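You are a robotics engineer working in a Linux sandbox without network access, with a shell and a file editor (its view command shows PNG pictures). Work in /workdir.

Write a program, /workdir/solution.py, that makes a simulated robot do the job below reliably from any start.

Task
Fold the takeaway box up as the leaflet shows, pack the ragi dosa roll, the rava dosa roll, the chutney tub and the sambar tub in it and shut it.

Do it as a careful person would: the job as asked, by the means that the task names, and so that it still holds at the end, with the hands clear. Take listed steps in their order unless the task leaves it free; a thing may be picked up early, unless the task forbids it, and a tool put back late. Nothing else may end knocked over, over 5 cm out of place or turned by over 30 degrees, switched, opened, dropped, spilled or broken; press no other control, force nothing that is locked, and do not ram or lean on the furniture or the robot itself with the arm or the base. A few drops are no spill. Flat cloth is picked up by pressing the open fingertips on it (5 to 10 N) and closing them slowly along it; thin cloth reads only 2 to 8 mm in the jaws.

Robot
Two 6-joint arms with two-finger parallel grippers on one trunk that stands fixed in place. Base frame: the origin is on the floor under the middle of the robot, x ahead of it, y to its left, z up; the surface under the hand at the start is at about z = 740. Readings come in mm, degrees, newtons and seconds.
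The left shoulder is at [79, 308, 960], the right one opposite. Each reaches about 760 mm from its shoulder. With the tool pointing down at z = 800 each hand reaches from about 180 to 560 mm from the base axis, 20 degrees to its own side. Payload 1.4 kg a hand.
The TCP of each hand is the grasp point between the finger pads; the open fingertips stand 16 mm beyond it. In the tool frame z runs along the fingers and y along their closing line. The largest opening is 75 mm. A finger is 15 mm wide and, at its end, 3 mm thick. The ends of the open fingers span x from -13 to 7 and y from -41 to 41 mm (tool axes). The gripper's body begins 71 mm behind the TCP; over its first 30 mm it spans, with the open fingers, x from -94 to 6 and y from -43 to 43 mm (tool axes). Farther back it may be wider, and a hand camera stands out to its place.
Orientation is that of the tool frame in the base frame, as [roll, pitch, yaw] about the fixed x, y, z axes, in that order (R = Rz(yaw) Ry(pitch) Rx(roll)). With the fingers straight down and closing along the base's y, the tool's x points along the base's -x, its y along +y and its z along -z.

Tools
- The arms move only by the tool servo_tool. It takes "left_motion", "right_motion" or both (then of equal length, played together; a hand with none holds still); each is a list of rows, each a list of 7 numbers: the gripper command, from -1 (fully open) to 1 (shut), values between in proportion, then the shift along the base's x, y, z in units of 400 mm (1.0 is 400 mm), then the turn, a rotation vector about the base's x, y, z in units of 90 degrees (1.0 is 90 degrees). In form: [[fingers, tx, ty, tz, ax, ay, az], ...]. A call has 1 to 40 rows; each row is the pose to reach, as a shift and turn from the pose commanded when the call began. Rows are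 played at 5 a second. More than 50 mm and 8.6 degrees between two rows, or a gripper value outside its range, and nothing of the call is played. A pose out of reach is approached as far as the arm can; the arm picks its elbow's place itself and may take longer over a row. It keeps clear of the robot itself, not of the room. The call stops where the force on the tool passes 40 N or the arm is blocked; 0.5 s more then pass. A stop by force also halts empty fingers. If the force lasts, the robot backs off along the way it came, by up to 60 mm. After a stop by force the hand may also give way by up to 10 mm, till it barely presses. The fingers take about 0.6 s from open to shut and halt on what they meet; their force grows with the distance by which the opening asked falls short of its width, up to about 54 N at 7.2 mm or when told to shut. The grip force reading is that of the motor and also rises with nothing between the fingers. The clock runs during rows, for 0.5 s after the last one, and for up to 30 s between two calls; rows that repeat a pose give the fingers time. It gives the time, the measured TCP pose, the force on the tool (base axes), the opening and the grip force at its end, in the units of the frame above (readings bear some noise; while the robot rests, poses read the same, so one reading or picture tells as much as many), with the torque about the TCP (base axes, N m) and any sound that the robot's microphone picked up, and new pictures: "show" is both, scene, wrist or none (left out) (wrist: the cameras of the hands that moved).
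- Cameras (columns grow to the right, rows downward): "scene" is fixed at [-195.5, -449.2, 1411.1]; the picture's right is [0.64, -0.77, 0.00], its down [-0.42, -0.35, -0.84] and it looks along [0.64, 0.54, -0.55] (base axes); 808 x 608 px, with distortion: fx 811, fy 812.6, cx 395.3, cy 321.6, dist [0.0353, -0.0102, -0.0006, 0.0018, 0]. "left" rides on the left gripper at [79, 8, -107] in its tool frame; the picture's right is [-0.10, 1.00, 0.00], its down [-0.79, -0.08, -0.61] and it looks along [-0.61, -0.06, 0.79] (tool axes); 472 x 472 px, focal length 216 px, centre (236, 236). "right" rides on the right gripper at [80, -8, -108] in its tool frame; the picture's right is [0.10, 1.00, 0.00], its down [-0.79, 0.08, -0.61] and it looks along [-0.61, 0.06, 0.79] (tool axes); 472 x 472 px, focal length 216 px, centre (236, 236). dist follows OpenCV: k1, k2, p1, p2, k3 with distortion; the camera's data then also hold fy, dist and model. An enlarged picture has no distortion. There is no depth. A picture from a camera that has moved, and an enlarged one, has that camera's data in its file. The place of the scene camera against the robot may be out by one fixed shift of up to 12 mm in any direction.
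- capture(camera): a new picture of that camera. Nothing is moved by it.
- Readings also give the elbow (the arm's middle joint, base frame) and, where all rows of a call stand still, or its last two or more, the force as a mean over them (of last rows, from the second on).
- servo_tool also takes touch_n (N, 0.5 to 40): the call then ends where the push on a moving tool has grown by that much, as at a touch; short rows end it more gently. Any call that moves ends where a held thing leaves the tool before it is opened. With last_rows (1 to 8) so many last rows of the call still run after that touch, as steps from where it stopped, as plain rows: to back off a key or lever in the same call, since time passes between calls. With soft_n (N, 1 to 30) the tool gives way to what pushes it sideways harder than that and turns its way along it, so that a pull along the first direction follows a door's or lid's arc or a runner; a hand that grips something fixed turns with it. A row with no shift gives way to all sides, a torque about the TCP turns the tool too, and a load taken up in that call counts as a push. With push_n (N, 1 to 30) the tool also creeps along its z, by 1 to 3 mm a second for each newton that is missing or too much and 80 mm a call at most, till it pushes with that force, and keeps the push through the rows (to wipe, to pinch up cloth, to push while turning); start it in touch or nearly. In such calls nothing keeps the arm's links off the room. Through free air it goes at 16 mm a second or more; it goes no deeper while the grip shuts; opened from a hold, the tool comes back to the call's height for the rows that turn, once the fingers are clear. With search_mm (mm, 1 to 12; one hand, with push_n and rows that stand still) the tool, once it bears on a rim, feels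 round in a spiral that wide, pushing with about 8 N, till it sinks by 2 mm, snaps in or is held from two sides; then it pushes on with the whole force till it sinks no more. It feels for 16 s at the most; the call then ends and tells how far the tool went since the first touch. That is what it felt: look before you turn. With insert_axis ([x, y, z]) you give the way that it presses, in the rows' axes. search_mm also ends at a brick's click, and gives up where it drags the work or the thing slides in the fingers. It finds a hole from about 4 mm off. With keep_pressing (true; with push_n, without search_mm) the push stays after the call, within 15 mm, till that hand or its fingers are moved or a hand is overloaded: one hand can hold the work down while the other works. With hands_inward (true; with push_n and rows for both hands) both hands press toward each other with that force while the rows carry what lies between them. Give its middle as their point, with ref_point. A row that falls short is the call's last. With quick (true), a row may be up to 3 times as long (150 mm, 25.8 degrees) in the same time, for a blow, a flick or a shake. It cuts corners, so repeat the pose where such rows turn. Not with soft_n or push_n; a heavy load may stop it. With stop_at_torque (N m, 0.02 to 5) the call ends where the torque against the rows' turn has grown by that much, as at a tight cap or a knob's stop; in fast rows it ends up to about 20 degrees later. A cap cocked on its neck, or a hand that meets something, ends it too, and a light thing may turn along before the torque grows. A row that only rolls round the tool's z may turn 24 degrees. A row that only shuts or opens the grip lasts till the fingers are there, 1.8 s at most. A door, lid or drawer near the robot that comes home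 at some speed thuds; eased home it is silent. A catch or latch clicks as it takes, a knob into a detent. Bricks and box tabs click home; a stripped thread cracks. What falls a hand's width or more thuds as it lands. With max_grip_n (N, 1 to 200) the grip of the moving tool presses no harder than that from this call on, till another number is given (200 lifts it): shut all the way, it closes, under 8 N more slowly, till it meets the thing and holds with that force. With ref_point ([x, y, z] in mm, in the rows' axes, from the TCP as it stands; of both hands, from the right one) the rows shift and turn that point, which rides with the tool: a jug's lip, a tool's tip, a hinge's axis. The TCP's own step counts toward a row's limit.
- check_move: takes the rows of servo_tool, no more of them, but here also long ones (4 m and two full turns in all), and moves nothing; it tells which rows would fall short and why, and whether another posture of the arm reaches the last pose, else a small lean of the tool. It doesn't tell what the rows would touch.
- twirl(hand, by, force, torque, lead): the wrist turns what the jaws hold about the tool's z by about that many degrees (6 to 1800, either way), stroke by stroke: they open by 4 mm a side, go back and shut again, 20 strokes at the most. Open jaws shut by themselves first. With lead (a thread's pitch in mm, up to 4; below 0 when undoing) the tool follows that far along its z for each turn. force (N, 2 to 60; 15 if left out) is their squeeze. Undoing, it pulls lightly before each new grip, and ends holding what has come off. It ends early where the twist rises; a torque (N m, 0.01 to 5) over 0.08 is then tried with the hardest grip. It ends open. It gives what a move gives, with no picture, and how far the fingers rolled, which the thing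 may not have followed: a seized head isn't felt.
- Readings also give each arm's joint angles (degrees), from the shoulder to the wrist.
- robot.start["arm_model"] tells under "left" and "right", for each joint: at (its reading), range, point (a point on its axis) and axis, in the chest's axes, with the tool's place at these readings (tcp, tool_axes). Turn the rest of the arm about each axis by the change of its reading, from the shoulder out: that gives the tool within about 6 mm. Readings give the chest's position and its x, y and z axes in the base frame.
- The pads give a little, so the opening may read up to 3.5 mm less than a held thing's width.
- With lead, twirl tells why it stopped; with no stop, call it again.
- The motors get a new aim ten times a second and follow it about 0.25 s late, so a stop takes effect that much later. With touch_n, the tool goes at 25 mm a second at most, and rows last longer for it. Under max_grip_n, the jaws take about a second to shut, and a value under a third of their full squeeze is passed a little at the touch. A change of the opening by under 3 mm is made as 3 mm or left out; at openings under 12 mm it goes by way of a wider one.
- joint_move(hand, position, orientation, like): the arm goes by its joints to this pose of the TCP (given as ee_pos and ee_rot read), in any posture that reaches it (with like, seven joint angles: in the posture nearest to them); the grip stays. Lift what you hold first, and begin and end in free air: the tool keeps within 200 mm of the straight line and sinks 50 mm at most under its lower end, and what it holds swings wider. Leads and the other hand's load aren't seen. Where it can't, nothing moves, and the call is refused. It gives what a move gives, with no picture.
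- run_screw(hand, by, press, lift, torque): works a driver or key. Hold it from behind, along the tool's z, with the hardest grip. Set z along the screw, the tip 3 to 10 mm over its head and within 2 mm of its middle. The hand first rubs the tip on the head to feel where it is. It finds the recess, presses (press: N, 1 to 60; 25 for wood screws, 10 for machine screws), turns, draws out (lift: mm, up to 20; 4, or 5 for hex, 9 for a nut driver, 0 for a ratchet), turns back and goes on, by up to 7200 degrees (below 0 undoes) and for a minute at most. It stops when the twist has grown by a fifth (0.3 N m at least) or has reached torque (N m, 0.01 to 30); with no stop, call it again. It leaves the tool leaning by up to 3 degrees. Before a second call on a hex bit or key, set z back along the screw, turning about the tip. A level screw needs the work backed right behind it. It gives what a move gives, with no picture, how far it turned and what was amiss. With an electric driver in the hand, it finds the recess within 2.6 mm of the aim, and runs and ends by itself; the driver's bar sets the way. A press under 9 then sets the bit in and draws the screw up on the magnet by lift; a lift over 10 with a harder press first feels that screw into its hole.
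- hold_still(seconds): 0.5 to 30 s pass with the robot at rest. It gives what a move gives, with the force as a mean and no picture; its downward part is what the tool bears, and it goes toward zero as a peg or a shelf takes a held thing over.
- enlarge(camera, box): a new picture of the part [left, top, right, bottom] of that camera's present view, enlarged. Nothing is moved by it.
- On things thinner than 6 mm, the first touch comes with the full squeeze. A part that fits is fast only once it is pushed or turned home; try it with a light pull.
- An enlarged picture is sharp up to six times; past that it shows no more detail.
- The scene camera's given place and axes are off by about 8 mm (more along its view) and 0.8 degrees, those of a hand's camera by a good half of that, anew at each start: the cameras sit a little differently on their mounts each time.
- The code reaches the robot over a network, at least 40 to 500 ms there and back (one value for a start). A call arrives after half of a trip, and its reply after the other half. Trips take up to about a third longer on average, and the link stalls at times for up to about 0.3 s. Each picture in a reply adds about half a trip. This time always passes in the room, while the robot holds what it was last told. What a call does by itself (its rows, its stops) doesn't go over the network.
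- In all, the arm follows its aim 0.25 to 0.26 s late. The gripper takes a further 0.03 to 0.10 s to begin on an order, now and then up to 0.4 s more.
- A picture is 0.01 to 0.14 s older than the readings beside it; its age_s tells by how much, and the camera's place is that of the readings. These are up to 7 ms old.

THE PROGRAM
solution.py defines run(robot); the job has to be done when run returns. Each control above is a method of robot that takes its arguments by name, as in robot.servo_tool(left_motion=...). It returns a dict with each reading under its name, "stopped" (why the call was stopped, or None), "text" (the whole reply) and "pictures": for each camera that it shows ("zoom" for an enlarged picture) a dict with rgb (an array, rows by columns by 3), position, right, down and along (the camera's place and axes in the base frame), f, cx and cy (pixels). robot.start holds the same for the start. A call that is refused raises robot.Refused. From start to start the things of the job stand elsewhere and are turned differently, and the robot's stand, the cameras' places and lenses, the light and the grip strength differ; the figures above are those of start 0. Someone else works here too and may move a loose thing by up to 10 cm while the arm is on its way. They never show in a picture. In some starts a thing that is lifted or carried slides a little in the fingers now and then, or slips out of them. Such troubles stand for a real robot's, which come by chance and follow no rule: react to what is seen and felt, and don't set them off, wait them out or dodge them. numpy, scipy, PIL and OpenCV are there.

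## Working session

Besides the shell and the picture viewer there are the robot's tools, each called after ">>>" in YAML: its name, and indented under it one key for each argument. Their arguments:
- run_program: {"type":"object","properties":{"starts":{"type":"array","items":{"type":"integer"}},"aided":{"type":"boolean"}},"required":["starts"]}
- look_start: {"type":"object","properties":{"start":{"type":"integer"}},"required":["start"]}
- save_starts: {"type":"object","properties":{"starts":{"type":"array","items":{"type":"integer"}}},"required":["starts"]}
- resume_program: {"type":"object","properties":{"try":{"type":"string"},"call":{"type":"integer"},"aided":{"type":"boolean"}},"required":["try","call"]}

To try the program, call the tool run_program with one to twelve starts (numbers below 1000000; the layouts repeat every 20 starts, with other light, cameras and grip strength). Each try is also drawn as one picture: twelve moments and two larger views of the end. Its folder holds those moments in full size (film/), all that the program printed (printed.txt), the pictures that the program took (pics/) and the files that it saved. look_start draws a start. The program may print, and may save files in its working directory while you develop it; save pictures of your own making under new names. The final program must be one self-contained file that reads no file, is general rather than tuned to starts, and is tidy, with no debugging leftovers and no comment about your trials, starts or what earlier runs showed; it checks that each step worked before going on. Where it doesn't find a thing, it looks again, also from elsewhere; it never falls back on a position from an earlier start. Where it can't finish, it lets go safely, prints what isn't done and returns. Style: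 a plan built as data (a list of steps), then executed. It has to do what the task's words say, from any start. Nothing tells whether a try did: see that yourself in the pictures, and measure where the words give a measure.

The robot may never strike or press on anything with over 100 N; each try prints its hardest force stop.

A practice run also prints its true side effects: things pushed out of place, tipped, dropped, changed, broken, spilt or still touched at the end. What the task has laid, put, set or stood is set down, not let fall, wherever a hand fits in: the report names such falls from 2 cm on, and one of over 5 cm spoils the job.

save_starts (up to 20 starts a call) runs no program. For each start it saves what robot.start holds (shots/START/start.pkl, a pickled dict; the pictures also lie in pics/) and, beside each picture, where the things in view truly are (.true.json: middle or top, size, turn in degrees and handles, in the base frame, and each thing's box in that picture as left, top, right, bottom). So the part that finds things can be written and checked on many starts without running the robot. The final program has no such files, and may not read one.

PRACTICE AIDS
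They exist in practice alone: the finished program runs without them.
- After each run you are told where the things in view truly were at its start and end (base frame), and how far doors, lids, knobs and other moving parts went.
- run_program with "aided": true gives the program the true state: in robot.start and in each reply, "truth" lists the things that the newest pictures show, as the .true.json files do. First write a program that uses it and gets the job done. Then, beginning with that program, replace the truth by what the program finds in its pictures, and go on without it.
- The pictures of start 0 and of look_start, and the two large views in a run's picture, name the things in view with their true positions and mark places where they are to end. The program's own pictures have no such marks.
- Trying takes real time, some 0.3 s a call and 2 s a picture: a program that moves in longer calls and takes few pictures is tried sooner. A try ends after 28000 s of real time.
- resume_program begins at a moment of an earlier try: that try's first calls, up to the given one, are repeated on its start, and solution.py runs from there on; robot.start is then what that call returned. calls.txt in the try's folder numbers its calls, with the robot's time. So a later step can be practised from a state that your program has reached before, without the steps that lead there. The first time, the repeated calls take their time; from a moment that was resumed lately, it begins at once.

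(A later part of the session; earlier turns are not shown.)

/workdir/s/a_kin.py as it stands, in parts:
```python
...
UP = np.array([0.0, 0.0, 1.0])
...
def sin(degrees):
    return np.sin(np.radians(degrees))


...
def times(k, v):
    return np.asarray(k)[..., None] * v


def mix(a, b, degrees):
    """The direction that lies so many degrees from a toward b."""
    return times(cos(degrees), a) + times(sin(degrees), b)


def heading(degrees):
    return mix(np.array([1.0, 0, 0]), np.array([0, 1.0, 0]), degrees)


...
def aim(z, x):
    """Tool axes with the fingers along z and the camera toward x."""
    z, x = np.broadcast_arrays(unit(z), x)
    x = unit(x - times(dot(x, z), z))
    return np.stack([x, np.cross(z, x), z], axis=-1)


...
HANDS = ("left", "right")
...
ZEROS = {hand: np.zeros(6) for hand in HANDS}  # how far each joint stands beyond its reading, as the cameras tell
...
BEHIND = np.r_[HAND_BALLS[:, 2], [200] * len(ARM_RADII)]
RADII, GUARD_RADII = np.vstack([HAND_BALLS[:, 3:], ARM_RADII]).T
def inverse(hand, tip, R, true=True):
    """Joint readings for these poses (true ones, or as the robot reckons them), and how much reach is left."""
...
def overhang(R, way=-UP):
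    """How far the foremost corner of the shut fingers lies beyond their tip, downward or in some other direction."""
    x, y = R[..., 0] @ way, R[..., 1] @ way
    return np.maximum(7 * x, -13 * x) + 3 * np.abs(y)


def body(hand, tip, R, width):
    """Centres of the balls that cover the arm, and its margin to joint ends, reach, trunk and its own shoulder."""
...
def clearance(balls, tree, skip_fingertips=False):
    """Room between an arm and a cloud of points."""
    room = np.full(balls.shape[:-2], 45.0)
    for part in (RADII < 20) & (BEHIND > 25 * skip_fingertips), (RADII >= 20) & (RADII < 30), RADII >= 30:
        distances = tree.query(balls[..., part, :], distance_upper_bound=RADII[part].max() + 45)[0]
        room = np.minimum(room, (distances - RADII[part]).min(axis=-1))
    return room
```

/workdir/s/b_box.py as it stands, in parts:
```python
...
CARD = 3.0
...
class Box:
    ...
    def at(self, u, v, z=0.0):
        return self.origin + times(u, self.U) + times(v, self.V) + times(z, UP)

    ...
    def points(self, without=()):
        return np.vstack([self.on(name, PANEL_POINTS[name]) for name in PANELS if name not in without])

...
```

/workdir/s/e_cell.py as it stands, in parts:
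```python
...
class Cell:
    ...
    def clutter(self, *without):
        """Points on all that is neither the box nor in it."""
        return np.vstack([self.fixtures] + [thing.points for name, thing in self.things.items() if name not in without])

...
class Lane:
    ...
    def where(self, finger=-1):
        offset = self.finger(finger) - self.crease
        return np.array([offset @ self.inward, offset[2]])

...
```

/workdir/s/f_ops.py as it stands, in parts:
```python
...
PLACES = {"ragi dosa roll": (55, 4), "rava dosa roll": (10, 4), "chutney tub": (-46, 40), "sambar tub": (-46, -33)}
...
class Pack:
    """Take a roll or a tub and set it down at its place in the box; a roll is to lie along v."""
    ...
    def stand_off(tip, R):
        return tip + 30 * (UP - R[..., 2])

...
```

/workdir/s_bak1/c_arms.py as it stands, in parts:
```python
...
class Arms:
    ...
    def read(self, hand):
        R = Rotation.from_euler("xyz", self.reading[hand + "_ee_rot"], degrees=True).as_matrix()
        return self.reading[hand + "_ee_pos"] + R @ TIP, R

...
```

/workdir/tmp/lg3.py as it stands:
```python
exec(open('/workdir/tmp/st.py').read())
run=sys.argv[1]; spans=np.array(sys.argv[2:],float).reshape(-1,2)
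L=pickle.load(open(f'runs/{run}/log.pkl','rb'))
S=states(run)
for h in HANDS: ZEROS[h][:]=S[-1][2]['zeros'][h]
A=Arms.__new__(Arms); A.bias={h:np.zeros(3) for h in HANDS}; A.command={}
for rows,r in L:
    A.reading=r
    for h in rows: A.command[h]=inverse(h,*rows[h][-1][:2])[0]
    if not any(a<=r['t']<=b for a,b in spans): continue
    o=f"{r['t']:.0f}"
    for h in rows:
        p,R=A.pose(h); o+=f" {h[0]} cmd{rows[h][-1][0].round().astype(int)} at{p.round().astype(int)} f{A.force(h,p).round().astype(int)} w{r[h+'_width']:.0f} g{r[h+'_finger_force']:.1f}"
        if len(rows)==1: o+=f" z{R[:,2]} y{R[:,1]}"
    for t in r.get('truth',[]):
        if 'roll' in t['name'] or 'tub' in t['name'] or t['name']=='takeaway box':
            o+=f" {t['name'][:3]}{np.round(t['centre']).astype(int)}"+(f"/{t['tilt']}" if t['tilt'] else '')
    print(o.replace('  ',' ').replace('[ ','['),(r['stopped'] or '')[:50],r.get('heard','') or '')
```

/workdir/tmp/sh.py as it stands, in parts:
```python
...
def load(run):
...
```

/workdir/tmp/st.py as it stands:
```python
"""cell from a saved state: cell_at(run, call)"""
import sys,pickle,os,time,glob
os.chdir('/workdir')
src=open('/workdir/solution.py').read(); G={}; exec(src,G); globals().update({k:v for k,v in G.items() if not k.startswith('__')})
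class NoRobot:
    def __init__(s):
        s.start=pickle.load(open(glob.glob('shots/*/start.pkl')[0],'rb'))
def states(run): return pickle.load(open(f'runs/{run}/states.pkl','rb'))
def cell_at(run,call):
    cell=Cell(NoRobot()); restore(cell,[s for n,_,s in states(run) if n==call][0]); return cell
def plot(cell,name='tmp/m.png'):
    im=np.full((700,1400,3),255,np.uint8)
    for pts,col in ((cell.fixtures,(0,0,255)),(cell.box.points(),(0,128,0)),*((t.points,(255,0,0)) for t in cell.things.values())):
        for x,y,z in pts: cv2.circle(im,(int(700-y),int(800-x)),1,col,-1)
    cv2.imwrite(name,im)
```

```bash
cd /workdir && python3 tmp/lg3.py 084_start72 1583 1730 2>&1 | cut -c1-200 | head -80; sed -n 374,392p runs/084_start72/detail.txt | cut -c1-250; sed -n 780,800p runs/084_start72/calls.txt | cut -c1-300
```

```text
1583 r cmd[290 -400 900] at[290 -401 900] f[0 0 -1] w74 g0.0 z[-0. -0. -1.] y[-0. 1. -0.] tak[371 -9 741] rag[374 -61 755] rav[384 -16 755] chu[636 567 754] sam[352 560 754]  
1618 l cmd[625 559 805] at[610 559 808] f[5 5 -6] w72 g0.1 z[0.2 0.5 -0.9] y[1. -0.2 0.1] tak[371 -9 741] rag[374 -61 755] rav[384 -16 755] chu[636 567 754] sam[352 560 754]  
1619 l cmd[612 559 807] at[613 559 808] f[0 0 0] w72 g0.0 z[0.2 0.5 -0.9] y[1. -0.2 0.1] tak[371 -9 741] rag[374 -61 755] rav[384 -16 755] chu[636 567 754] sam[352 560 754]  
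1621 l cmd[598 522 871] at[605 522 871] f[-1 -1 1] w72 g0.0 z[0.2 0.5 -0.8] y[1. -0.3 0. ] tak[371 -9 741] rag[374 -61 755] rav[384 -16 755] chu[636 567 754] sam[352 560 754]  
1625 l cmd[290 400 900] at[288 400 902] f[0 0 -5] w72 g0.0 z[-0. 0. -1.] y[0. 1. 0.] tak[371 -9 741] rag[374 -61 755] rav[384 -16 755] chu[636 567 754] sam[352 560 754]  
1629 l cmd[373 154 1031] at[373 155 1028] f[-1 2 2] w75 g0.1 z[0.1 -0.6 -0.8] y[-1. -0. -0.1] tak[371 -9 741] rag[374 -61 755] rav[384 -16 755] chu[636 567 754] sam[352 560 754]  
1633 l cmd[290 400 900] at[292 400 902] f[0 0 -4] w75 g0.0 z[-0. -0. -1.] y[-0. 1. -0.] tak[371 -9 741] rag[374 -61 755] rav[384 -16 755] chu[636 567 754] sam[352 560 754]  
1636 r cmd[337 -40 1080] at[337 -38 1078] f[-1 -1 2] w74 g0.0 z[0.3 0.2 -0.9] y[-1.  0. -0.3] tak[371 -9 741] rag[374 -61 755] rav[384 -16 755] chu[636 567 754] sam[352 560 754]  
1640 r cmd[290 -400 900] at[290 -399 900] f[0 0 -1] w74 g0.1 z[-0. -0. -1.] y[-0. 1. -0.] tak[371 -9 741] rag[374 -61 755] rav[384 -16 755] chu[636 567 754] sam[352 560 754]  
1644 l cmd[297 168 1100] at[297 168 1099] f[0 1 1] w75 g0.1 z[0.3 -0.6 -0.8] y[-0.9 0. -0.4] tak[371 -9 741] rag[374 -61 755] rav[384 -16 755] chu[636 567 754] sam[352 560 754]  
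1648 l cmd[290 400 900] at[289 400 902] f[0 0 -4] w75 g0.0 z[0. -0. -1.] y[-0. 1. -0.] tak[371 -9 741] rag[374 -61 755] rav[384 -16 755] chu[636 567 754] sam[352 560 754]  
1651 r cmd[320 -129 1131] at[321 -133 1132] f[1 4 -4] w74 g0.1 z[0.3 0.4 -0.9] y[1. -0.  0.3] tak[371 -9 741] rag[374 -61 755] rav[384 -16 755] chu[636 567 754] sam[352 560 754]  
1655 r cmd[290 -400 900] at[289 -394 900] f[0 -1 -1] w74 g0.1 z[0. 0. -1.] y[0. 1. 0.] tak[371 -9 741] rag[374 -61 755] rav[384 -16 755] chu[636 567 754] sam[352 560 754]  
1690 l cmd[623 557 805] at[612 558 811] f[4 4 -5] w72 g0.1 z[0.2 0.5 -0.8] y[1. -0.2 0.1] tak[371 -9 741] rag[374 -61 755] rav[384 -16 755] chu[636 567 754] sam[352 560 754]  
1691 l cmd[614 558 810] at[614 558 809] f[0 0 0] w72 g0.0 z[0.2 0.5 -0.8] y[1. -0.2 0.1] tak[371 -9 741] rag[374 -61 755] rav[384 -16 755] chu[636 567 754] sam[352 560 754]  
1693 l cmd[600 520 873] at[602 519 872] f[0 0 0] w72 g0.1 z[0.2 0.5 -0.8] y[1. -0.3 0. ] tak[371 -9 741] rag[374 -61 755] rav[384 -16 755] chu[636 567 754] sam[352 560 754]  
1697 l cmd[290 400 900] at[290 401 901] f[0 0 -2] w72 g0.0 z[-0. 0. -1.] y[0. 1. 0.] tak[371 -9 741] rag[374 -61 755] rav[384 -16 755] chu[636 567 754] sam[352 560 754]  
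1701 l cmd[375 151 1032] at[375 148 1030] f[-1 6 4] w75 g0.2 z[0.1 -0.6 -0.8] y[-1.  0. -0.1] tak[371 -9 741] rag[374 -61 755] rav[384 -16 755] chu[636 567 754] sam[352 560 754]  
1704 l cmd[290 400 900] at[290 400 902] f[0 0 -5] w75 g0.0 z[-0. -0. -1.] y[-0. 1. -0.] tak[371 -9 741] rag[374 -61 755] rav[384 -16 755] chu[636 567 754] sam[352 560 754]  
1708 r cmd[339 -43 1081] at[343 -44 1081] f[-1 0 1] w74 g0.0 z[0.3 0.2 -0.9] y[-1.  0. -0.3] tak[371 -9 741] rag[374 -61 755] rav[384 -16 755] chu[636 567 754] sam[352 560 754]  
1712 r cmd[290 -400 900] at[289 -403 900] f[1 1 1] w74 g0.1 z[-0. -0. -1.] y[-0. 1. -0.] tak[371 -9 741] rag[374 -61 755] rav[384 -16 755] chu[636 567 754] sam[352 560 754]  
1716 l cmd[300 165 1101] at[300 166 1099] f[-1 2 2] w75 g0.0 z[0.3 -0.6 -0.8] y[-0.9 0. -0.4] tak[371 -9 741] rag[374 -61 755] rav[384 -16 755] chu[636 567 754] sam[352 560 754]  
1720 l cmd[290 400 900] at[290 401 901] f[0 0 -2] w75 g0.0 z[-0. -0. -1.] y[-0. 1. -0.] tak[371 -9 741] rag[374 -61 755] rav[384 -16 755] chu[636 567 754] sam[352 560 754]  
1723 r cmd[322 -133 1131] at[319 -131 1131] f[0 -1 1] w74 g0.0 z[0.3 0.4 -0.9] y[1. -0.  0.3] tak[371 -9 741] rag[374 -61 755] rav[384 -16 755] chu[636 567 754] sam[352 560 754]  
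1727 r cmd[290 -400 900] at[292 -399 902] f[-1 -1 -5] w74 g0.2 z[-0. 0. -1.] y[0. 1. 0.] tak[371 -9 741] rag[374 -61 755] rav[384 -16 755] chu[636 567 754] sam[352 560 754]  
[782 t=1583] arrange chutney tub [358.1  -1.1 270.4] 6 None
[782 t=1583] pack chutney tub left 2 [ 0.2  0.5 -0.8] [ 1.   2.7 10.1]
[798 t=1655] survey [360.  -4. 271.] [-10.7   5.1   0.5] [0.84, 0.89, 0.91, 0.88] fw=93 wt=87 iw=89(92) bw=39 l=39 lf=61 rs=93 rlw=72 rfe=87 rbe=86 ls=91 llw=72 lfe=87 lbe=83
[798 t=1655] spot ragi [366.2 -54.2  91. ] 0.72
[798 t=1655] spot rava [377.7 -10.6  89.5] 0.83
[798 t=1655] spot chut [627.6 569.2   0. ] 0.68
[798 t=1655] spot samb [349.8 556.5   0. ] 0.46
[798 t=1655] 1655s ct -1000
[798 t=1655] arrange chutney tub [360.3  -3.9 270.5] 7 None
[798 t=1655] pack chutney tub left 3 [ 0.2  0.5 -0.8] [ 1.   2.7 10.1]
[814 t=1727] survey [360.  -4. 271.] [-11.3   5.4   0.6] [0.82, 0.88, 0.91, 0.89] fw=93 wt=87 iw=89(92) bw=39 l=39 lf=61 rs=93 rlw=72 rfe=87 rbe=86 ls=91 llw=72 lfe=87 lbe=83(86)
[814 t=1727] spot ragi [365.4 -54.1  91. ] 0.73
[814 t=1727] spot rava [377.3 -10.3  89.5] 0.82
[814 t=1727] spot chut [627.8 568.9   0. ] 0.54
[814 t=1727] spot samb [349.8 557.7   0. ] 0.4
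[814 t=1727] 1727s ct -1000
[814 t=1727] arrange chutney tub [359.7  -3.6 270.6] 7 None
[814 t=1727] pack chutney tub left 3 [ 0.2  0.5 -0.8] [ 1.   2.7 10.1]
[830 t=1800] survey [360.  -4. 271.] [-10.9   4.9   0.6] [0.83, 0.87, 0.88, 0.88] fw=93 wt=87 iw=89(92) bw=39 l=39 lf=61 rs=93 rlw=72 rfe=88 rbe=86 ls=91 llw=73 lfe=88 lbe=83(86)
780 1579.5 s servo_tool
781 1579.7 s capture
782 1583.4 s servo_tool
783 1617.6 s servo_tool
784 1619.1 s servo_tool
785 1620.7 s servo_tool
786 1624.7 s servo_tool
787 1628.7 s servo_tool
788 1628.8 s capture
789 1632.6 s servo_tool
790 1636.4 s servo_tool
791 1636.5 s capture
792 1640.2 s servo_tool
793 1643.9 s servo_tool
794 1644.0 s capture
795 1647.7 s servo_tool
796 1651.4 s servo_tool
797 1651.5 s capture
798 1655.2 s servo_tool
799 1689.5 s servo_tool
800 1690.9 s servo_tool
```

```bash
cd /workdir && cat tmp/st.py; python3 - <<'E'
import pickle
L=pickle.load(open('runs/084_start72/log.pkl','rb'))
for rows,r in L:
    if 1610<r['t']<1619 or 1680<r['t']<1691: print(r['t'], r['text'][:900]); print(r['left_joint angles'] if 'left_joint angles' in r else r.keys())
E
ls runs/084_start72 runs/084_start72/film
```

```text
"""cell from a saved state: cell_at(run, call)"""
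import sys,pickle,os,time,glob
os.chdir('/workdir')
src=open('/workdir/solution.py').read(); G={}; exec(src,G); globals().update({k:v for k,v in G.items() if not k.startswith('__')})
class NoRobot:
    def __init__(s):
        s.start=pickle.load(open(glob.glob('shots/*/start.pkl')[0],'rb'))
def states(run): return pickle.load(open(f'runs/{run}/states.pkl','rb'))
def cell_at(run,call):
    cell=Cell(NoRobot()); restore(cell,[s for n,_,s in states(run) if n==call][0]); return cell
def plot(cell,name='tmp/m.png'):
    im=np.full((700,1400,3),255,np.uint8)
    for pts,col in ((cell.fixtures,(0,0,255)),(cell.box.points(),(0,128,0)),*((t.points,(255,0,0)) for t in cell.things.values())):
        for x,y,z in pts: cv2.circle(im,(int(700-y),int(800-x)),1,col,-1)
    cv2.imwrite(name,im)
runs/084_start72:
calls.txt
detail.txt
film
film.png
log.pkl
pics
printed.txt
shots.pkl
solution.py
states.pkl

runs/084_start72/film:
00_0s.png
01_60s.png
02_109s.png
03_172s.png
04_271s.png
05_432s.png
06_665s.png
07_819s.png
08_1010s.png
09_1260s.png
10_1560s.png
11_1944s.pngTraceback (most recent call last):
  File "<stdin>", line 4, in <module>
KeyError: 'text'
```

```bash
cd /workdir && cat s/z_dev.py; python3 - <<'E'
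import pickle
L=pickle.load(open('runs/084_start72/log.pkl','rb'))
for rows,r in L:
    if 1610<r['t']<1619 or 1680<r['t']<1691: print({k:v for k,v in r.items() if k!='truth'}); print([x[0].round(1).tolist() for x in rows['left']])
E
```

```text
# development aids (not part of the final program)
import pickle
np.set_printoptions(precision=1, suppress=True, linewidth=200)
TRUTH, FRESH, SHOTS, LOG, DETAIL, CELLS = {}, set(), [], [], [], []
AB = lambda n: "".join(w[0] for w in n.split())


def absorb(reply):
    if "truth" in reply:
        FRESH.clear()
    for t in reply.get("truth", []):
        n = t["name"].replace("takeaway box ", ""); TRUTH[n] = t; FRESH.add(n)


def note(*words, quiet=False, same_line=False):
    f = lambda w: f"{w:.0f}" if isinstance(w, float) and abs(w) > 1 else {AB(k): round(v) for k, v in w.items()} if isinstance(w, dict) else w
    line = " ".join(str(f(w)) for w in words)
    DETAIL.append(f"[{len(LOG) + len(SHOTS)} t={CELLS[-1].arms.reading['t']:.0f}] " + line)
    if not quiet:
        print(line, end=" | " if same_line else "\n")


def true_angles():
    return " ".join(f"{AB(n)}={t['now']:.0f}" for n, t in sorted(TRUTH.items()) if n in FRESH and "now" in t and abs(t["now"]) > 1.6)


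def note_box(tag, cell, views, box=None):
    box, b = box or cell.box, TRUTH.get("takeaway box")
    miss = np.r_[box.origin[:2] - b["centre"][:2], wrap(box.yaw - b["yaw"])] if b else ""
    parts = [f"{AB(n)}={a:.0f}" + (f"({TRUTH[n]['now']:.0f})" if n in FRESH and abs(TRUTH[n]["now"] - a) > 3 else "")
             for n, a in box.angles.items() if n != "base" and (abs(a) > 3 or n in FRESH and abs(TRUTH[n]["now"]) > 3)]
    note(tag, box.place.round(), miss, [round(float(fits(box, v)), 2) for v in views], *([views[0].error] if tag == "confirm" else []), *parts, quiet=True)
    SHOTS[-1]["fit"] = (box.place, box.angles)


def trace(lane, finger):
    note("   lane %.0f,%.0f F%.0f,%.0f" % (*lane.where(finger), *lane.felt(finger)), true_angles(), quiet=True)


_play, _picture, _init = Arms.play, Cell.picture, Cell.__init__
def _logged(self, rows, *a):
    reading = self.reading
    try:
        return _play(self, rows, *a)
    finally:
        absorb(self.reading)
        LOG.append((rows, {k: v for k, v in self.reading.items() if k not in ("pictures", "text")}))
def _shot(cell, hand):
    out = _picture(cell, hand)
    SHOTS.append(dict(n=len(LOG) + len(SHOTS), args=({k: v for k, v in out[0].items() if k != "rgb"}, *out[1:]), lens=dict(cell.cameras), known=dict(TRUTH), fresh=set(FRESH), zeros={h: z.copy() for h, z in ZEROS.items()},
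                      box=cell.box and (cell.box.place, cell.box.angles), packed=dict(cell.packed)))
    return out
class Spy:
    def __init__(self, robot): self.robot = robot
    def __getattr__(self, name): return getattr(self.robot, name)
    def capture(self, **k):
        reply = self.robot.capture(**k); absorb(reply); return reply
def _made(cell, robot):
    _init(cell, Spy(robot)); CELLS.append(cell); absorb(robot.start)
Arms.play, Cell.picture, Cell.__init__ = _logged, _shot, _made


def state(cell):
    return dict(box=cell.box and (cell.box.place, cell.box.angles), things={n: (*t.foot[:2], t.yaw, t.foot[2]) for n, t in cell.things.items()}, packed=dict(cell.packed),
                fixtures=cell.fixtures, table_edge=cell.table_edge, mirrored=cell.mirrored, cameras=dict(cell.cameras), zeros={h: z.copy() for h, z in ZEROS.items()})
def restore(cell, s):
    cell.box = Box(*s["box"][0], TABLE, s["box"][1]); cell.things = {n: Thing(n, *t) for n, t in s["things"].items()}
    cell.packed, cell.fixtures, cell.table_edge, cell.cameras = dict(s["packed"]), s["fixtures"], s["table_edge"], s["cameras"]
    cell.mirrored = s["mirrored"]
    for h in HANDS: ZEROS[h][:] = s["zeros"][h]
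STATES = []
def note_state(cell, tag):
    STATES.append((len(LOG) + len(SHOTS), tag, state(cell)))


_run = run
def run(robot):
    try:
        _run(robot)
    finally:
        pickle.dump(LOG, open("log.pkl", "wb")); pickle.dump(SHOTS, open("shots.pkl", "wb")); pickle.dump(STATES, open("states.pkl", "wb"))
        open("detail.txt", "w").write("\n".join(DETAIL) + "\n")
{'stopped': None, 't': 1617.6, 'left_ee_pos': [608.6, 551.9, 821.0], 'left_ee_rot': [168.9, -30.3, 88.4], 'left_wrist_force': [-10.7, -3.8, 1.2], 'left_ft_torque': [-0.13, -0.23, 0.35], 'left_width': 72.0, 'left_finger_force': 0.1, 'left_joint angles': [-14.5, 65.1, 0.0, 52.8, 41.3, 115.0, -113.7], 'left_elbow': [310.9, 365.0, 1071.2], 'left hand out of reach, approached as far as the arm can': 'row 18 (row 18: joint 6 at its end (1 is at the shoulder); short by 10.0 mm and 4.0 degrees)', 'right_ee_pos': [305.2, -405.6, 913.1], 'right_ee_rot': [-177.8, 3.5, 179.8], 'right_wrist_force': [0.4, -1.0, 0.0], 'right_ft_torque': [-0.03, 0.04, 0.04], 'right_width': 74.5, 'right_finger_force': 0.1, 'right_joint angles': [-19.6, 6.0, 0.0, 113.1, 56.8, 90.9, -19.4], 'right_elbow': [105.1, -316.0, 1223.0], "left joints allow a turn about the tool's z of": [0.0, -40.0], 'chest position': [0.1, -0.1, 959.9], 'chest axes': [[1.0, 0.0, 0.0], [0.0, 1.0, 0.0], [0.0, 0.0, 1.0]]}
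[[307.9, 412.9, 903.4], [326.4, 426.9, 901.0], [345.3, 440.5, 898.2], [364.5, 453.6, 895.0], [384.0, 466.2, 891.5], [406.0, 479.5, 887.1], [425.6, 490.7, 882.9], [447.7, 502.3, 877.7], [467.1, 511.8, 872.6], [486.2, 520.5, 867.2], [507.4, 529.2, 860.6], [525.7, 536.1, 854.4], [545.6, 542.7, 846.8], [564.8, 548.2, 838.7], [581.0, 552.2, 831.0], [598.3, 555.7, 821.8], [614.5, 558.1, 812.1], [624.6, 559.2, 805.2]]
{'stopped': None, 't': 1689.5, 'left_ee_pos': [609.9, 550.6, 823.1], 'left_ee_rot': [168.7, -30.8, 88.4], 'left_wrist_force': [4.6, -0.6, 0.8], 'left_ft_torque': [-0.13, -0.18, 0.36], 'left_width': 72.0, 'left_finger_force': 0.1, 'left_joint angles': [-14.2, 65.0, 0.0, 53.1, 40.9, 115.5, -113.7], 'left_elbow': [311.1, 363.9, 1072.0], 'left hand out of reach, approached as far as the arm can': 'row 18 (row 18: joint 6 at its end (1 is at the shoulder); short by 9.0 mm and 4.0 degrees)', 'right_ee_pos': [304.2, -401.4, 912.6], 'right_ee_rot': [-178.3, 3.8, 179.2], 'right_wrist_force': [-0.2, -0.1, 0.4], 'right_ft_torque': [0.0, 0.01, -0.01], 'right_width': 74.5, 'right_finger_force': 0.1, 'right_joint angles': [-19.3, 5.5, 0.0, 113.8, 56.6, 90.4, -18.4], 'right_elbow': [103.1, -315.0, 1223.2], "left joints allow a turn about the tool's z of": [0.0, -40.0], 'chest position': [0.1, -0.1, 959.9], 'chest axes': [[1.0, 0.0, 0.0], [0.0, 1.0, 0.0], [0.0, 0.0, 1.0]]}
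[[306.8, 413.8, 899.6], [325.1, 427.7, 897.3], [343.7, 441.1, 894.6], [362.8, 454.1, 891.5], [382.0, 466.5, 888.2], [403.9, 479.7, 884.0], [423.4, 490.7, 879.9], [442.9, 500.9, 875.5], [464.7, 511.5, 870.1], [483.8, 520.0, 864.9], [504.9, 528.4, 858.6], [523.3, 535.0, 852.6], [543.3, 541.4, 845.3], [562.5, 546.6, 837.5], [578.8, 550.3, 830.1], [596.3, 553.5, 821.3], [612.7, 555.7, 811.8], [622.9, 556.5, 805.2]]
{'stopped': None, 't': 1690.9, 'left_ee_pos': [609.7, 550.5, 822.7], 'left_ee_rot': [168.8, -30.8, 88.4], 'left_wrist_force': [-1.0, -0.5, 0.6], 'left_mean force': [0.2, -0.67, 0.93], 'left_ft_torque': [-0.11, -0.2, 0.36], 'left_width': 72.0, 'left_finger_force': 0.0, 'left_joint angles': [-14.2, 65.0, 0.0, 53.1, 40.9, 115.5, -113.7], 'left_elbow': [311.1, 363.9, 1072.0], 'right_ee_pos': [304.2, -401.4, 912.6], 'right_ee_rot': [-178.3, 3.8, 179.2], 'right_wrist_force': [1.3, 0.5, -0.6], 'right_mean force': [-0.34, 0.38, 0.05], 'right_ft_torque': [0.03, 0.02, 0.0], 'right_width': 74.5, 'right_finger_force': 0.0, 'right_joint angles': [-19.3, 5.5, 0.0, 113.8, 56.6, 90.4, -18.4], 'right_elbow': [103.1, -315.0, 1223.2], "left joints allow a turn about the tool's z of": [0.0, -40.0], 'chest position': [0.1, -0.1, 959.9], 'chest axes': [[1.0, 0.0, 0.0], [0.0, 1.0, 0.0], [0.0, 0.0, 1.0]]}
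[[613.8, 557.8, 809.6], [613.8, 557.8, 809.6], [613.8, 557.8, 809.6], [613.8, 557.8, 809.6]]
```

View /workdir/runs/084_start72/film/11_1944s.png

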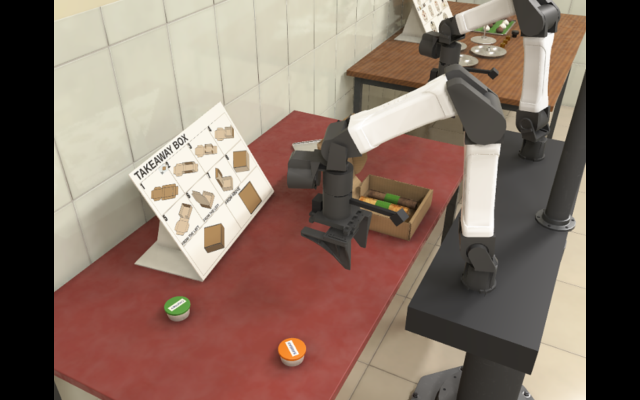

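```bash
cd /workdir && python3 - <<'E'
exec(open('tmp/st.py').read())
s=pickle.load(open(glob.glob('shots/*/start.pkl')[0],'rb'))
for j in s['arm_model']['left']['joints'] if isinstance(s['arm_model']['left'],dict) and 'joints' in s['arm_model']['left'] else [s['arm_model']['left']]: print(j)
L=pickle.load(open('runs/084_start72/log.pkl','rb'))
S=states('084_start72')
for h in HANDS: ZEROS[h][:]=S[-1][2]['zeros'][h]
print({h:np.degrees(ZEROS[h]) for h in HANDS})
for rows,r in L:
    if 1610<r['t']<1619:
        for row in rows['left'][-4:]:
            q,re=inverse('left',row[0],row[1]); print(np.degrees(q),re, body('left',row[0],row[1],72)[1])
        print(r['left_joint angles'])
import re as _re, collections
# all shortfalls in recent runs
for f in sorted(glob.glob('runs/08[0-4]*/log.pkl')):
    for rows,r in pickle.load(open(f,'rb')):
        for k in r:
            if 'out of reach' in k: print(f.split('/')[1], r['t'], k[:5], r[k][:130], r[k.split()[0]+'_joint angles'])
E
```

```text
{'at': [11.38, 7.11, 0.0, 90.39, 82.39, 90.13, 11.25], 'range': [[-148.0, 173.0], [-88.0, 118.0], [0.0, 0.0], [2.0, 175.0], [-88.0, 88.0], [2.0, 178.0], [-118.0, 118.0]], 'point': [[60.0, 300.0, -40.9], [79.6, 296.0, 0.0], [79.6, 296.0, 0.0], [111.6, 289.6, 262.0], [357.5, 240.1, 289.4], [396.3, 232.3, 215.5], [357.7, 240.2, 180.1]], 'axis': [[0.0, 0.0, -1.0], [0.1973, 0.9803, 0.0], [0.0, 0.0, 0.0], [0.1973, 0.9803, 0.0], [0.1973, 0.9803, 0.0], [0.9803, -0.1973, 0.0018], [-0.0022, -0.0018, 1.0]], 'slides': [False, False, False, False, False, False, False], 'tcp': [314.0, 240.5, 49.0], 'tool_axes': [[-1.0, 0.0023, -0.0022], [0.0023, 1.0, 0.0018], [0.0022, 0.0018, -1.0]]}
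{'left': array([ 0. , -0.2,  0.3,  1.1,  0.4,  7.7]), 'right': array([-0.2,  0.1, -0.3,  4.3,  0.5, -0.9])}
[ 15.1  57.6  59.5  44.9  22.  103.7] 40.99383102672584 28.555609886802277
[ 14.7  61.3  55.8  43.7  23.6 110.3] 34.65617634927236 15.360141522727556
[ 14.4  65.   52.   42.5  25.2 116.9] 28.833451302719084 2.1646731586526804
[ 14.2  67.5  49.5  41.7  26.3 121.3] 25.24081269728407 -6.632305750730468
[-14.5, 65.1, 0.0, 52.8, 41.3, 115.0, -113.7]
083_start71 1623.9 right row 1 (row 1: the arm would meet the other arm; short by 3.0 mm and 2.0 degrees) [50.4, 26.8, 0.0, 80.4, 67.5, 82.0, -63.0]
084_start72 1617.6 left  row 18 (row 18: joint 6 at its end (1 is at the shoulder); short by 10.0 mm and 4.0 degrees) [-14.5, 65.1, 0.0, 52.8, 41.3, 115.0, -113.7]
084_start72 1689.5 left  row 18 (row 18: joint 6 at its end (1 is at the shoulder); short by 9.0 mm and 4.0 degrees) [-14.2, 65.0, 0.0, 53.1, 40.9, 115.5, -113.7]
084_start72 1761.3 left  row 18 (row 18: joint 6 at its end (1 is at the shoulder); short by 6.0 mm and 3.0 degrees) [-13.8, 66.2, 0.0, 50.5, 42.8, 116.0, -113.7]
084_start72 1833.9 left  row 18 (row 18: joint 6 at its end (1 is at the shoulder); short by 6.0 mm and 3.0 degrees) [-13.7, 64.9, 0.0, 52.8, 41.8, 115.7, -113.7]
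084_start72 1906.3 left  row 18 (row 18: joint 6 at its end (1 is at the shoulder); short by 8.0 mm and 4.0 degrees) [-14.1, 65.1, 0.0, 52.2, 42.3, 115.5, -113.7]
084_start87 943.1 left  row 2 (row 2: the arm would meet the other arm; short by 2.0 mm and 4.0 degrees) [40.5, 25.9, 0.0, 82.3, 67.8, 117.9, 101.6]
084_start87 943.9 right row 1 (row 1: the arm would meet the other arm; short by 12.0 mm and 2.0 degrees) [38.7, 30.4, 0.0, 123.4, 11.9, 94.1, 96.7]
```

```bash
cd /workdir && python3 - <<'E'
exec(open('tmp/st.py').read())
mx={}
for f in sorted(glob.glob('runs/08[0-4]*/log.pkl')):
    for rows,r in pickle.load(open(f,'rb')):
        for h in rows:
            a=r[h+'_joint angles'][-1]
            if abs(a)>110: mx.setdefault((f.split('/')[1],h),[]).append(a)
for k,v in mx.items(): print(k, max(v,key=abs))
cell=cell_at('084_start72',782); box=cell.box; name='chutney tub'
plot(cell)
contents = cell.contents(box); thing=cell.things[name]
across = thing.yaw + np.arange(0, 360, 20); placed = box.yaw + np.arange(0, 360, 30)
leans=(0, 12, -12, 24, -24, 33, -33, 40, -40, 46, -46)
across, placed, lean, cant = np.array(list(itertools.product(across, placed, leans, (0,)))).T
def axes(closing):
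    along = heading(closing + 90)
    return aim(mix(mix(-UP, heading(closing), cant), along, lean), along)
R0, R1 = axes(across), axes(placed)
height = np.maximum(overhang(R0) + 3 + 25 * np.abs(sin(cant)), 7)
offset = times(height, UP) + times(8 * np.tan(np.radians(np.abs(lean))), R0[..., 2] * [1, 1, 0])
pick = thing.foot + offset
put = box.at(*PLACES[name], CARD + 1) + np.einsum("nij,nkj,nk->ni", R1, R0, offset)
tree = cKDTree(np.vstack([cell.clutter(name, "platter"), box.points(without=("base",))]+ [other.points for other in contents.values()]))
hand='left'
cols=[1.5 * inverse(hand, pick, R0)[1] - 12]
for tips, R, width in ((pick, R0, 72), (Pack.stand_off(pick, R0), R0, 72),(pick + UP * 40, R0, 72),*((put + UP * lift, R1, 62) for lift in (0, 35, 70))):
    balls, room = body(hand, tips, R, width)
    floor = (balls[:, :, 2] - RADII)[:, BEHIND > 25].min(axis=1) - cell.level
    cols+= [room+12, 3 * clearance(balls, tree) + 12, 3 * floor]
cols=np.array(cols).T
pk=cols[:,:10].min(axis=1); pt=cols[:,10:].min(axis=1)
for l in leans:
    m=lean==l
    i=np.argmax(np.where(m,pk,-1e9)); j=np.argmax(np.where(m,pt,-1e9))
    print(l,'pick',across[i],cols[i,:10].round(),' put',placed[j].round(),cols[j,10:].round())
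E
```

```text
('082_start40', 'left') 112.4
('082_start40', 'right') 113.2
('082_start41', 'left') -110.7
('082_start44', 'left') 110.6
('082_start44', 'right') 117.8
('082_start46', 'right') 114.3
('082_start46', 'left') 111.4
('082_start48', 'right') -111.0
('082_start48', 'left') 116.4
('082_start49', 'left') 110.1
('082_start49', 'right') 111.0
('082_start50', 'right') 110.1
('082_start52', 'left') 114.0
('082_start52', 'right') -112.8
('082_start53', 'left') 110.6
('082_start55', 'left') -113.1
('082_start55', 'right') -112.7
('082_start57', 'right') -113.6
('082_start57', 'left') -111.5
('083_start61', 'left') 111.9
('083_start61', 'right') 113.4
('083_start63', 'right') -113.5
('083_start63', 'left') -111.3
('083_start65', 'right') -112.7
('083_start67', 'left') 110.4
('083_start67', 'right') -114.1
('083_start68', 'right') -111.9
('083_start68', 'left') -113.1
('083_start69', 'left') 110.6
('083_start69', 'right') 110.5
('083_start70', 'left') -111.2
('083_start71', 'left') -113.3
('083_start72', 'left') 114.1
('083_start72', 'right') 110.7
('083_start78', 'right') -112.4
('083_start78', 'left') -112.1
('083_start79', 'left') -112.2
('083_start79', 'right') -111.5
('084_start62', 'right') -111.0
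('084_start71', 'left') -114.9
('084_start71', 'right') -112.9
('084_start72', 'left') -113.7
('084_start79', 'left') 113.0
('084_start82', 'right') 110.7
('084_start82', 'left') -111.6
('084_start83', 'right') -113.1
('084_start83', 'left') -115.2
('084_start87', 'left') 111.2
('084_start87', 'right') 111.0
('084_start88', 'right') -113.5
('084_start88', 'left') -113.6
('084_start89', 'right') -114.7
('084_start89', 'left') -113.7
('084_start93', 'left') -113.0
('084_start93', 'right') 110.6
('084_start96', 'left') 112.7
('084_start96', 'right') 116.8
0 pick 300.0 [-91. -87. 147.  84. -87. 147. 264. -87. 147. 204.]  put 360.0 [ 93.  51.  96.  81.  55. 201.  69.  60. 306.]
12 pick 320.0 [-26. -42. 123.  76. -41. 147. 254. -42. 147. 196.]  put 330.0 [ 91.  23.  88.  80.  81. 193.  68. 124. 298.]
-12 pick 120.0 [-142.  -75.  147.   87.  -76.  147.  265.  -79.  147.  207.]  put 360.0 [118.  50.  99. 106.  42. 204.  93.  73. 309.]
24 pick 340.0 [-13.   4.  39.  68.   6.  84. 241.   4.  66. 188.]  put 330.0 [ 78.  13.  80.  68.  81. 185.  57. 126. 290.]
-24 pick 120.0 [-62. -22. 147.  86. -17. 147. 259. -26. 147. 206.]  put 360.0 [131.  30.  98. 129.  37. 203. 116.  76. 308.]
33 pick 340.0 [ 16.   2.  25.  63.   5.  82. 228.   2.  56. 183.]  put 330.0 [ 65.   7.  75.  56.  79. 180.  46. 128. 285.]
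-33 pick 120.0 [ -6.  16. 147.  80.  27. 147. 245.  13. 147. 200.]  put 510.0 [ 16.  14.  92.  16.  80. 197.  16. 121. 302.]
40 pick 340.0 [ 34.  -0.  15.  55.   3.  76. 214.  -0.  50. 175.]  put 330.0 [ 53.  -5.  67.  45.  55. 172.  35. 128. 277.]
-40 pick 120.0 [ 35.  44. 147.  72.  58. 147. 231.  41. 147. 192.]  put 390.0 [100.  -4.  84. 103.  46. 189. 107. 121. 294.]
46 pick 340.0 [ 47.  -4.  12.  28.   0.  71. 181.  -4.  41. 148.]  put 540.0 [  5. -14.  40.   5.  33. 145.   5.  55. 250.]
-46 pick 100.0 [ 60.  60. 147.  33.  77. 147. 185.  58. 147. 153.]  put 390.0 [ 90.  -2.  45.  91.  38. 150.  95. 123. 255.]
```

View /workdir/tmp/m.png

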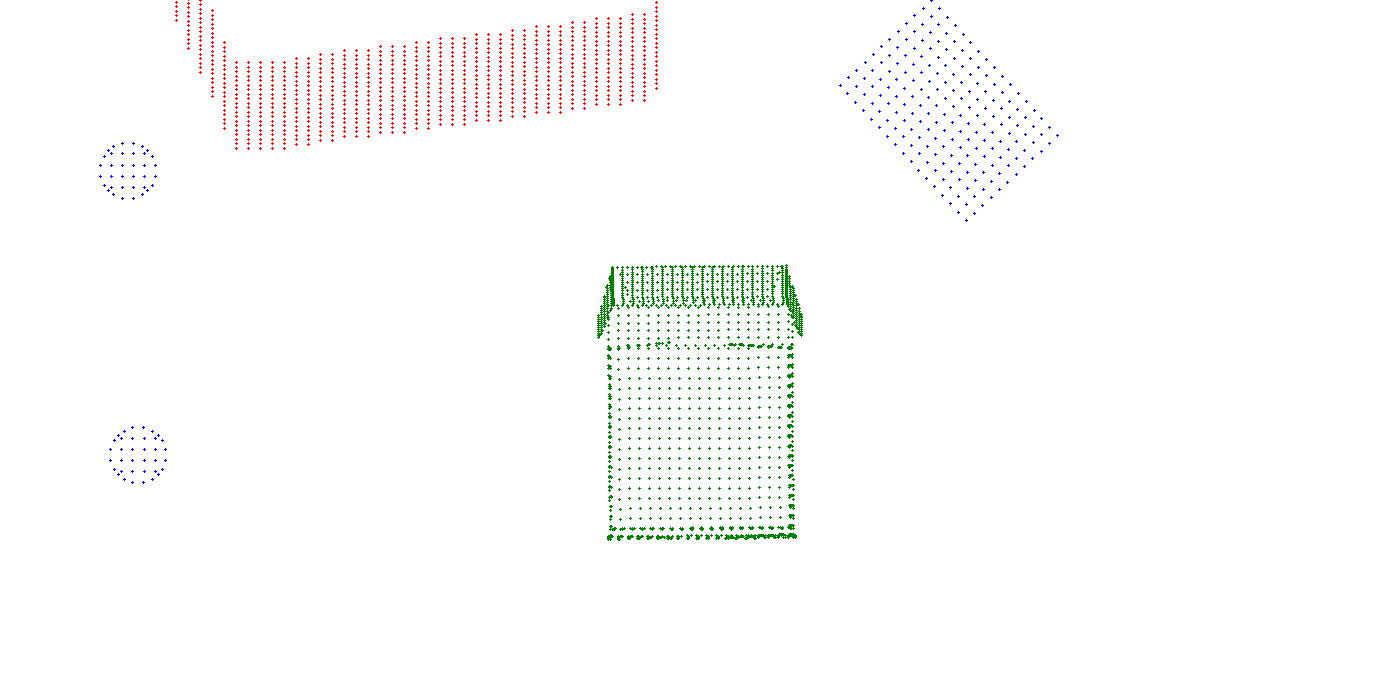

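```bash
cd /workdir && python3 - <<'E'
exec(open('tmp/st.py').read())
for f in sorted(glob.glob('runs/08[2-4]*/log.pkl')):
    run=f.split('/')[1]; S=states(run); z=S[-1][2]['zeros']
    for h in HANDS: ZEROS[h][:]=z[h]
    for h in HANDS:
        a=[(-r[h+'_joint angles'][-1], np.degrees(inverse(h,*rows[h][-1][:2])[0][5])) for rows,r in pickle.load(open(f,'rb')) if h in rows]
        m=max(a,key=lambda p:abs(p[0])); zz=np.degrees(z[h][5])
        if abs(m[0])>112.9 or abs(m[0]+zz)>116: print(run,h,'read %.1f cmd %.1f zero %.1f true %.1f'%(*m,zz,m[0]+zz))
E
cat runs/084_start87/printed.txt; grep -n "t=9[0-9][0-9]\]\|t=10[0-9][0-9]\]\|t=8[7-9][0-9]\]" runs/084_start87/detail.txt | cut -c1-280 | tail -50
```

```text
082_start40 right read -113.2 cmd 115.5 zero -3.2 true -116.4
082_start44 right read -117.8 cmd 117.9 zero -0.7 true -118.5
082_start46 right read -114.3 cmd 114.7 zero -0.7 true -115.0
082_start48 left read -116.4 cmd -116.6 zero -0.0 true -116.4
082_start52 left read -114.0 cmd -113.8 zero 7.4 true -106.6
082_start55 left read 113.1 cmd 113.0 zero -3.8 true 109.3
082_start57 right read 113.6 cmd -114.0 zero 2.4 true 116.0
083_start61 right read -113.4 cmd 115.2 zero -1.7 true -115.1
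083_start63 right read 113.5 cmd -113.8 zero 0.1 true 113.6
083_start67 right read 114.1 cmd -114.4 zero 0.5 true 114.6
083_start68 left read 113.1 cmd 113.7 zero -0.6 true 112.5
083_start71 left read 113.3 cmd 113.0 zero -0.9 true 112.4
083_start72 left read -114.1 cmd -114.3 zero 7.4 true -106.7
084_start71 left read 114.9 cmd 115.1 zero -0.9 true 114.0
084_start72 left read 113.7 cmd 121.3 zero 7.7 true 121.4
084_start79 left read -113.0 cmd -113.6 zero -1.1 true -114.1
084_start83 left read 115.2 cmd 115.7 zero 1.9 true 117.1
084_start83 right read 113.1 cmd -113.1 zero 0.1 true 113.2
084_start88 left read 113.6 cmd 114.3 zero 0.0 true 113.6
084_start88 right read 113.5 cmd -113.5 zero 0.7 true 114.2
084_start89 left read 113.7 cmd 113.6 zero 1.6 true 115.3
084_start89 right read 114.7 cmd -114.5 zero -2.6 true 112.1
084_start93 left read 113.0 cmd 112.6 zero 0.6 true 113.6
084_start96 right read -116.8 cmd 116.7 zero 0.8 true -116.0
124s ls 87 (89) | right side: the finger slipped off the wall's edge
218s rs 1 (0) | 293s rs 90 (89) | 348s rfe 88 (90) | 404s lbe 84 (83) | 476s lfe 85 (88) | 546s rbe 45 (46) | 615s rbe 89 (88) | front wall: stopped in row 3 (left hand): the force on the tool passed its limit at 40 N (the readings are from after the stop); the commanded pose is now the measured one
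710s fw -1 (0) | 818s fw 88 (90) | 890s bw 46 (44) | left lid wing: the left hand fell short
980s llw -60 (60) | right lid wing: the box is not where it was
1027s rlw -2 (0) | 1097s rlw 64 (63) | 1166s lf 72 (68) | ragi dosa roll: the ragi dosa roll is not where it was
1211s rdr -1000 | ragi dosa roll: the ragi dosa roll is not where it was
Stopped, as the ragi dosa roll is not to be seen. Not done: pack the ragi dosa roll; pack the rava dosa roll; pack the chutney tub; pack the sambar tub; lower the lid, wings inside; shut the lid, flap inside
269:[509 t=872]    lane -130,192 F2,-2 fw=90 iw=97 lfe=90 ls=89 l=31 lf=-13 rfe=90 rs=89 wt=84
270:[519 t=890] survey [374. 168. 170.] [-2.1  2.1  0.4] [0.87, 0.78] fw=87 wt=90(83) iw=90(96) bw=46 l=28 lf=-8 rs=90 rfe=89 rbe=90 ls=92(89) lfe=90 lbe=83
271:[519 t=890] spot ragi [ 571.1 -231.8   27. ] 0.54
272:[519 t=890] spot rava [ 520.1 -258.    25.5] 0.64
273:[519 t=890] spot chut [350.1 462.4   0. ] 0.6
274:[519 t=890] spot samb [594.7 489.2   0. ] 0.33
275:[519 t=890] 890s bw 46 (44)
276:[519 t=890] arrange left lid wing [373.9 168.1 170.4] 14 [365.   0. 280.]
277:[521 t=904] confirm [371. 169. 170.] [-5.4  2.6  0.2] [0.73] [-0.4 -0.2  0.   0.3 -0.1 -0.3] fw=87 wt=90(83) iw=90(96) bw=46 l=28 lf=-8 rs=90 rfe=89 rbe=90 ls=92(89) lfe=90 lbe=83
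278:[530 t=920] confirm [360.   4. 280.] [-1.3  3.   0.8] [0.88] [ 0.2 -0.6 -0.   0.5 -0.4  0.7] fw=87 wt=90(83) iw=90(96) bw=45 l=28 lf=-8 rs=90 rfe=90 rbe=90 ls=92 lfe=90 lbe=83(88)
279:[535 t=928] confirm [358.  -2. 280.] [-4.4 -3.2  1.1] [0.71] [-0.4 -0.3 -0.1  0.2  0.6 -1.8] fw=87 wt=90(83) iw=90(96) bw=45 l=27 lf=-8 rs=90 rfe=90 rbe=90 ls=92 lfe=90 lbe=83(88)
280:[535 t=928] confirm [358.  -1. 280.] [-3.9 -2.5  0.8] [0.71] [-0.3 -0.4 -0.   0.1  0.5 -1.5] fw=87 wt=90(83) iw=90(96) bw=44 l=27 lf=-8 rs=90 rfe=90 rbe=90 ls=92 llw=4(0) lfe=90 lbe=83(88)
281:[537 t=933] left lid wing left {'bw': 60, 'l': 35, 'llw': 12} {'bw': 65, 'l': 38, 'llw': 140} 14 bw=63 fw=90 iw=96 lfe=90 llw=13 ls=91 lf=-13 rbe=88 rfe=90 rs=89 wt=83
282:[539 t=942]   top 2 fw=90 iw=96 lfe=90 llw=135 ls=91 l=22 lf=-27 rbe=89 rfe=90 rs=89 wt=83
283:[557 t=980] survey [289. 170. 323.] [-4.2  5.  -0.2] [0.93, 0.88, 0.78, 0.82] fw=88 wt=90 iw=91 bw=15(11) l=22(28) lf=-8(-14) rs=87 rfe=90 rbe=90(86) ls=91 llw=-60(60) lfe=90 lbe=83
284:[557 t=980] 980s llw -60 (60)
285:[557 t=980] arrange right lid wing [288.8 170.  322.8] 16 [365.   0. 230.]
286:[559 t=991] confirm [290. 172. 323.] [-3.   7.3 -0.1] [0.55] [ 0.8 -0.5  0.  -0.1 -0.2  1.3] fw=88 wt=90(83) iw=91(96) bw=14(11) l=22 lf=-8 rs=88 rfe=90 rbe=90(86) ls=90 llw=-60 lfe=90 lbe=83
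287:[569 t=1015] survey [288. 170. 323.] [-4.6  5.  -0.4] [0.82, 0.72, 0.75] fw=87 wt=90(83) iw=91 bw=14(11) l=23(28) lf=-7(-14) rs=88 rfe=90 rbe=90(86) ls=90 llw=-60(60) lfe=90 lbe=83
288:[575 t=1027] survey [289. 169. 323.] [-3.8  4.  -0.2] [0.83, 0.85, 0.86, 0.9, 0.84] fw=87 wt=90(83) iw=90 bw=12 l=25 lf=-10(-14) rs=88 rfe=90 rbe=90(86) ls=90 llw=62 lfe=90 lbe=83
289:[575 t=1027] 1027s rlw -2 (0)
290:[575 t=1027] arrange right lid wing [289.2 169.  322.8] 24 [365.   0. 230.]
291:[577 t=1036] confirm [291. 172. 323.] [-2.3  6.5 -0.1] [0.79] [ 0.7 -0.6  0.  -0.1 -0.2  0.9] fw=87 wt=90(83) iw=90(96) bw=12 l=25 lf=-10 rs=88 rfe=90 rbe=90(86) ls=90 llw=62 lfe=90 lbe=83
292:[585 t=1052] confirm [365.   8. 231.] [-2.5  3.9 -0.3] [0.83] [ 0.3 -0.5 -0.  -0.  -0.7  2.5] fw=87 wt=90(84) iw=90(96) bw=12 l=25(28) lf=-10 rs=89 rfe=90 rbe=90(86) ls=90 llw=62 lfe=90 lbe=83
293:[590 t=1059] confirm [362.  12. 231.] [-5.7  8.2 -0.1] [0.82] [ 0.2 -0.9 -0.   0.3 -0.4 -0.7] fw=87 wt=90(84) iw=90(96) bw=13 l=26 lf=-10(-13) rs=89 rfe=90 rbe=90 ls=90 llw=62 lfe=90 lbe=83
294:[592 t=1064] right lid wing right {'bw': 26, 'l': 32, 'rlw': 12} {'bw': 43, 'l': 41, 'rlw': 116} 24 fw=90 iw=96 lfe=90 ls=89 l=34 lf=-13 rfe=90 rlw=11 rs=90 wt=84
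295:[594 t=1072]   top 2 fw=90 iw=96 lfe=90 ls=89 l=33 lf=-13 rfe=90 rlw=117 rs=90 wt=84
296:[606 t=1097] survey [365.   8. 231.] [-3.6  4.4 -0.7] [0.92, 0.86] fw=87 wt=89(84) iw=89(96) bw=12 l=25 lf=-11 rs=89 rlw=64 rfe=91 rbe=90 ls=90 llw=62 lfe=91 lbe=84
297:[606 t=1097] 1097s rlw 64 (63)
298:[606 t=1097] arrange lid flap [365.4   8.4 231.3] 18 [365.   0. 220.]
```

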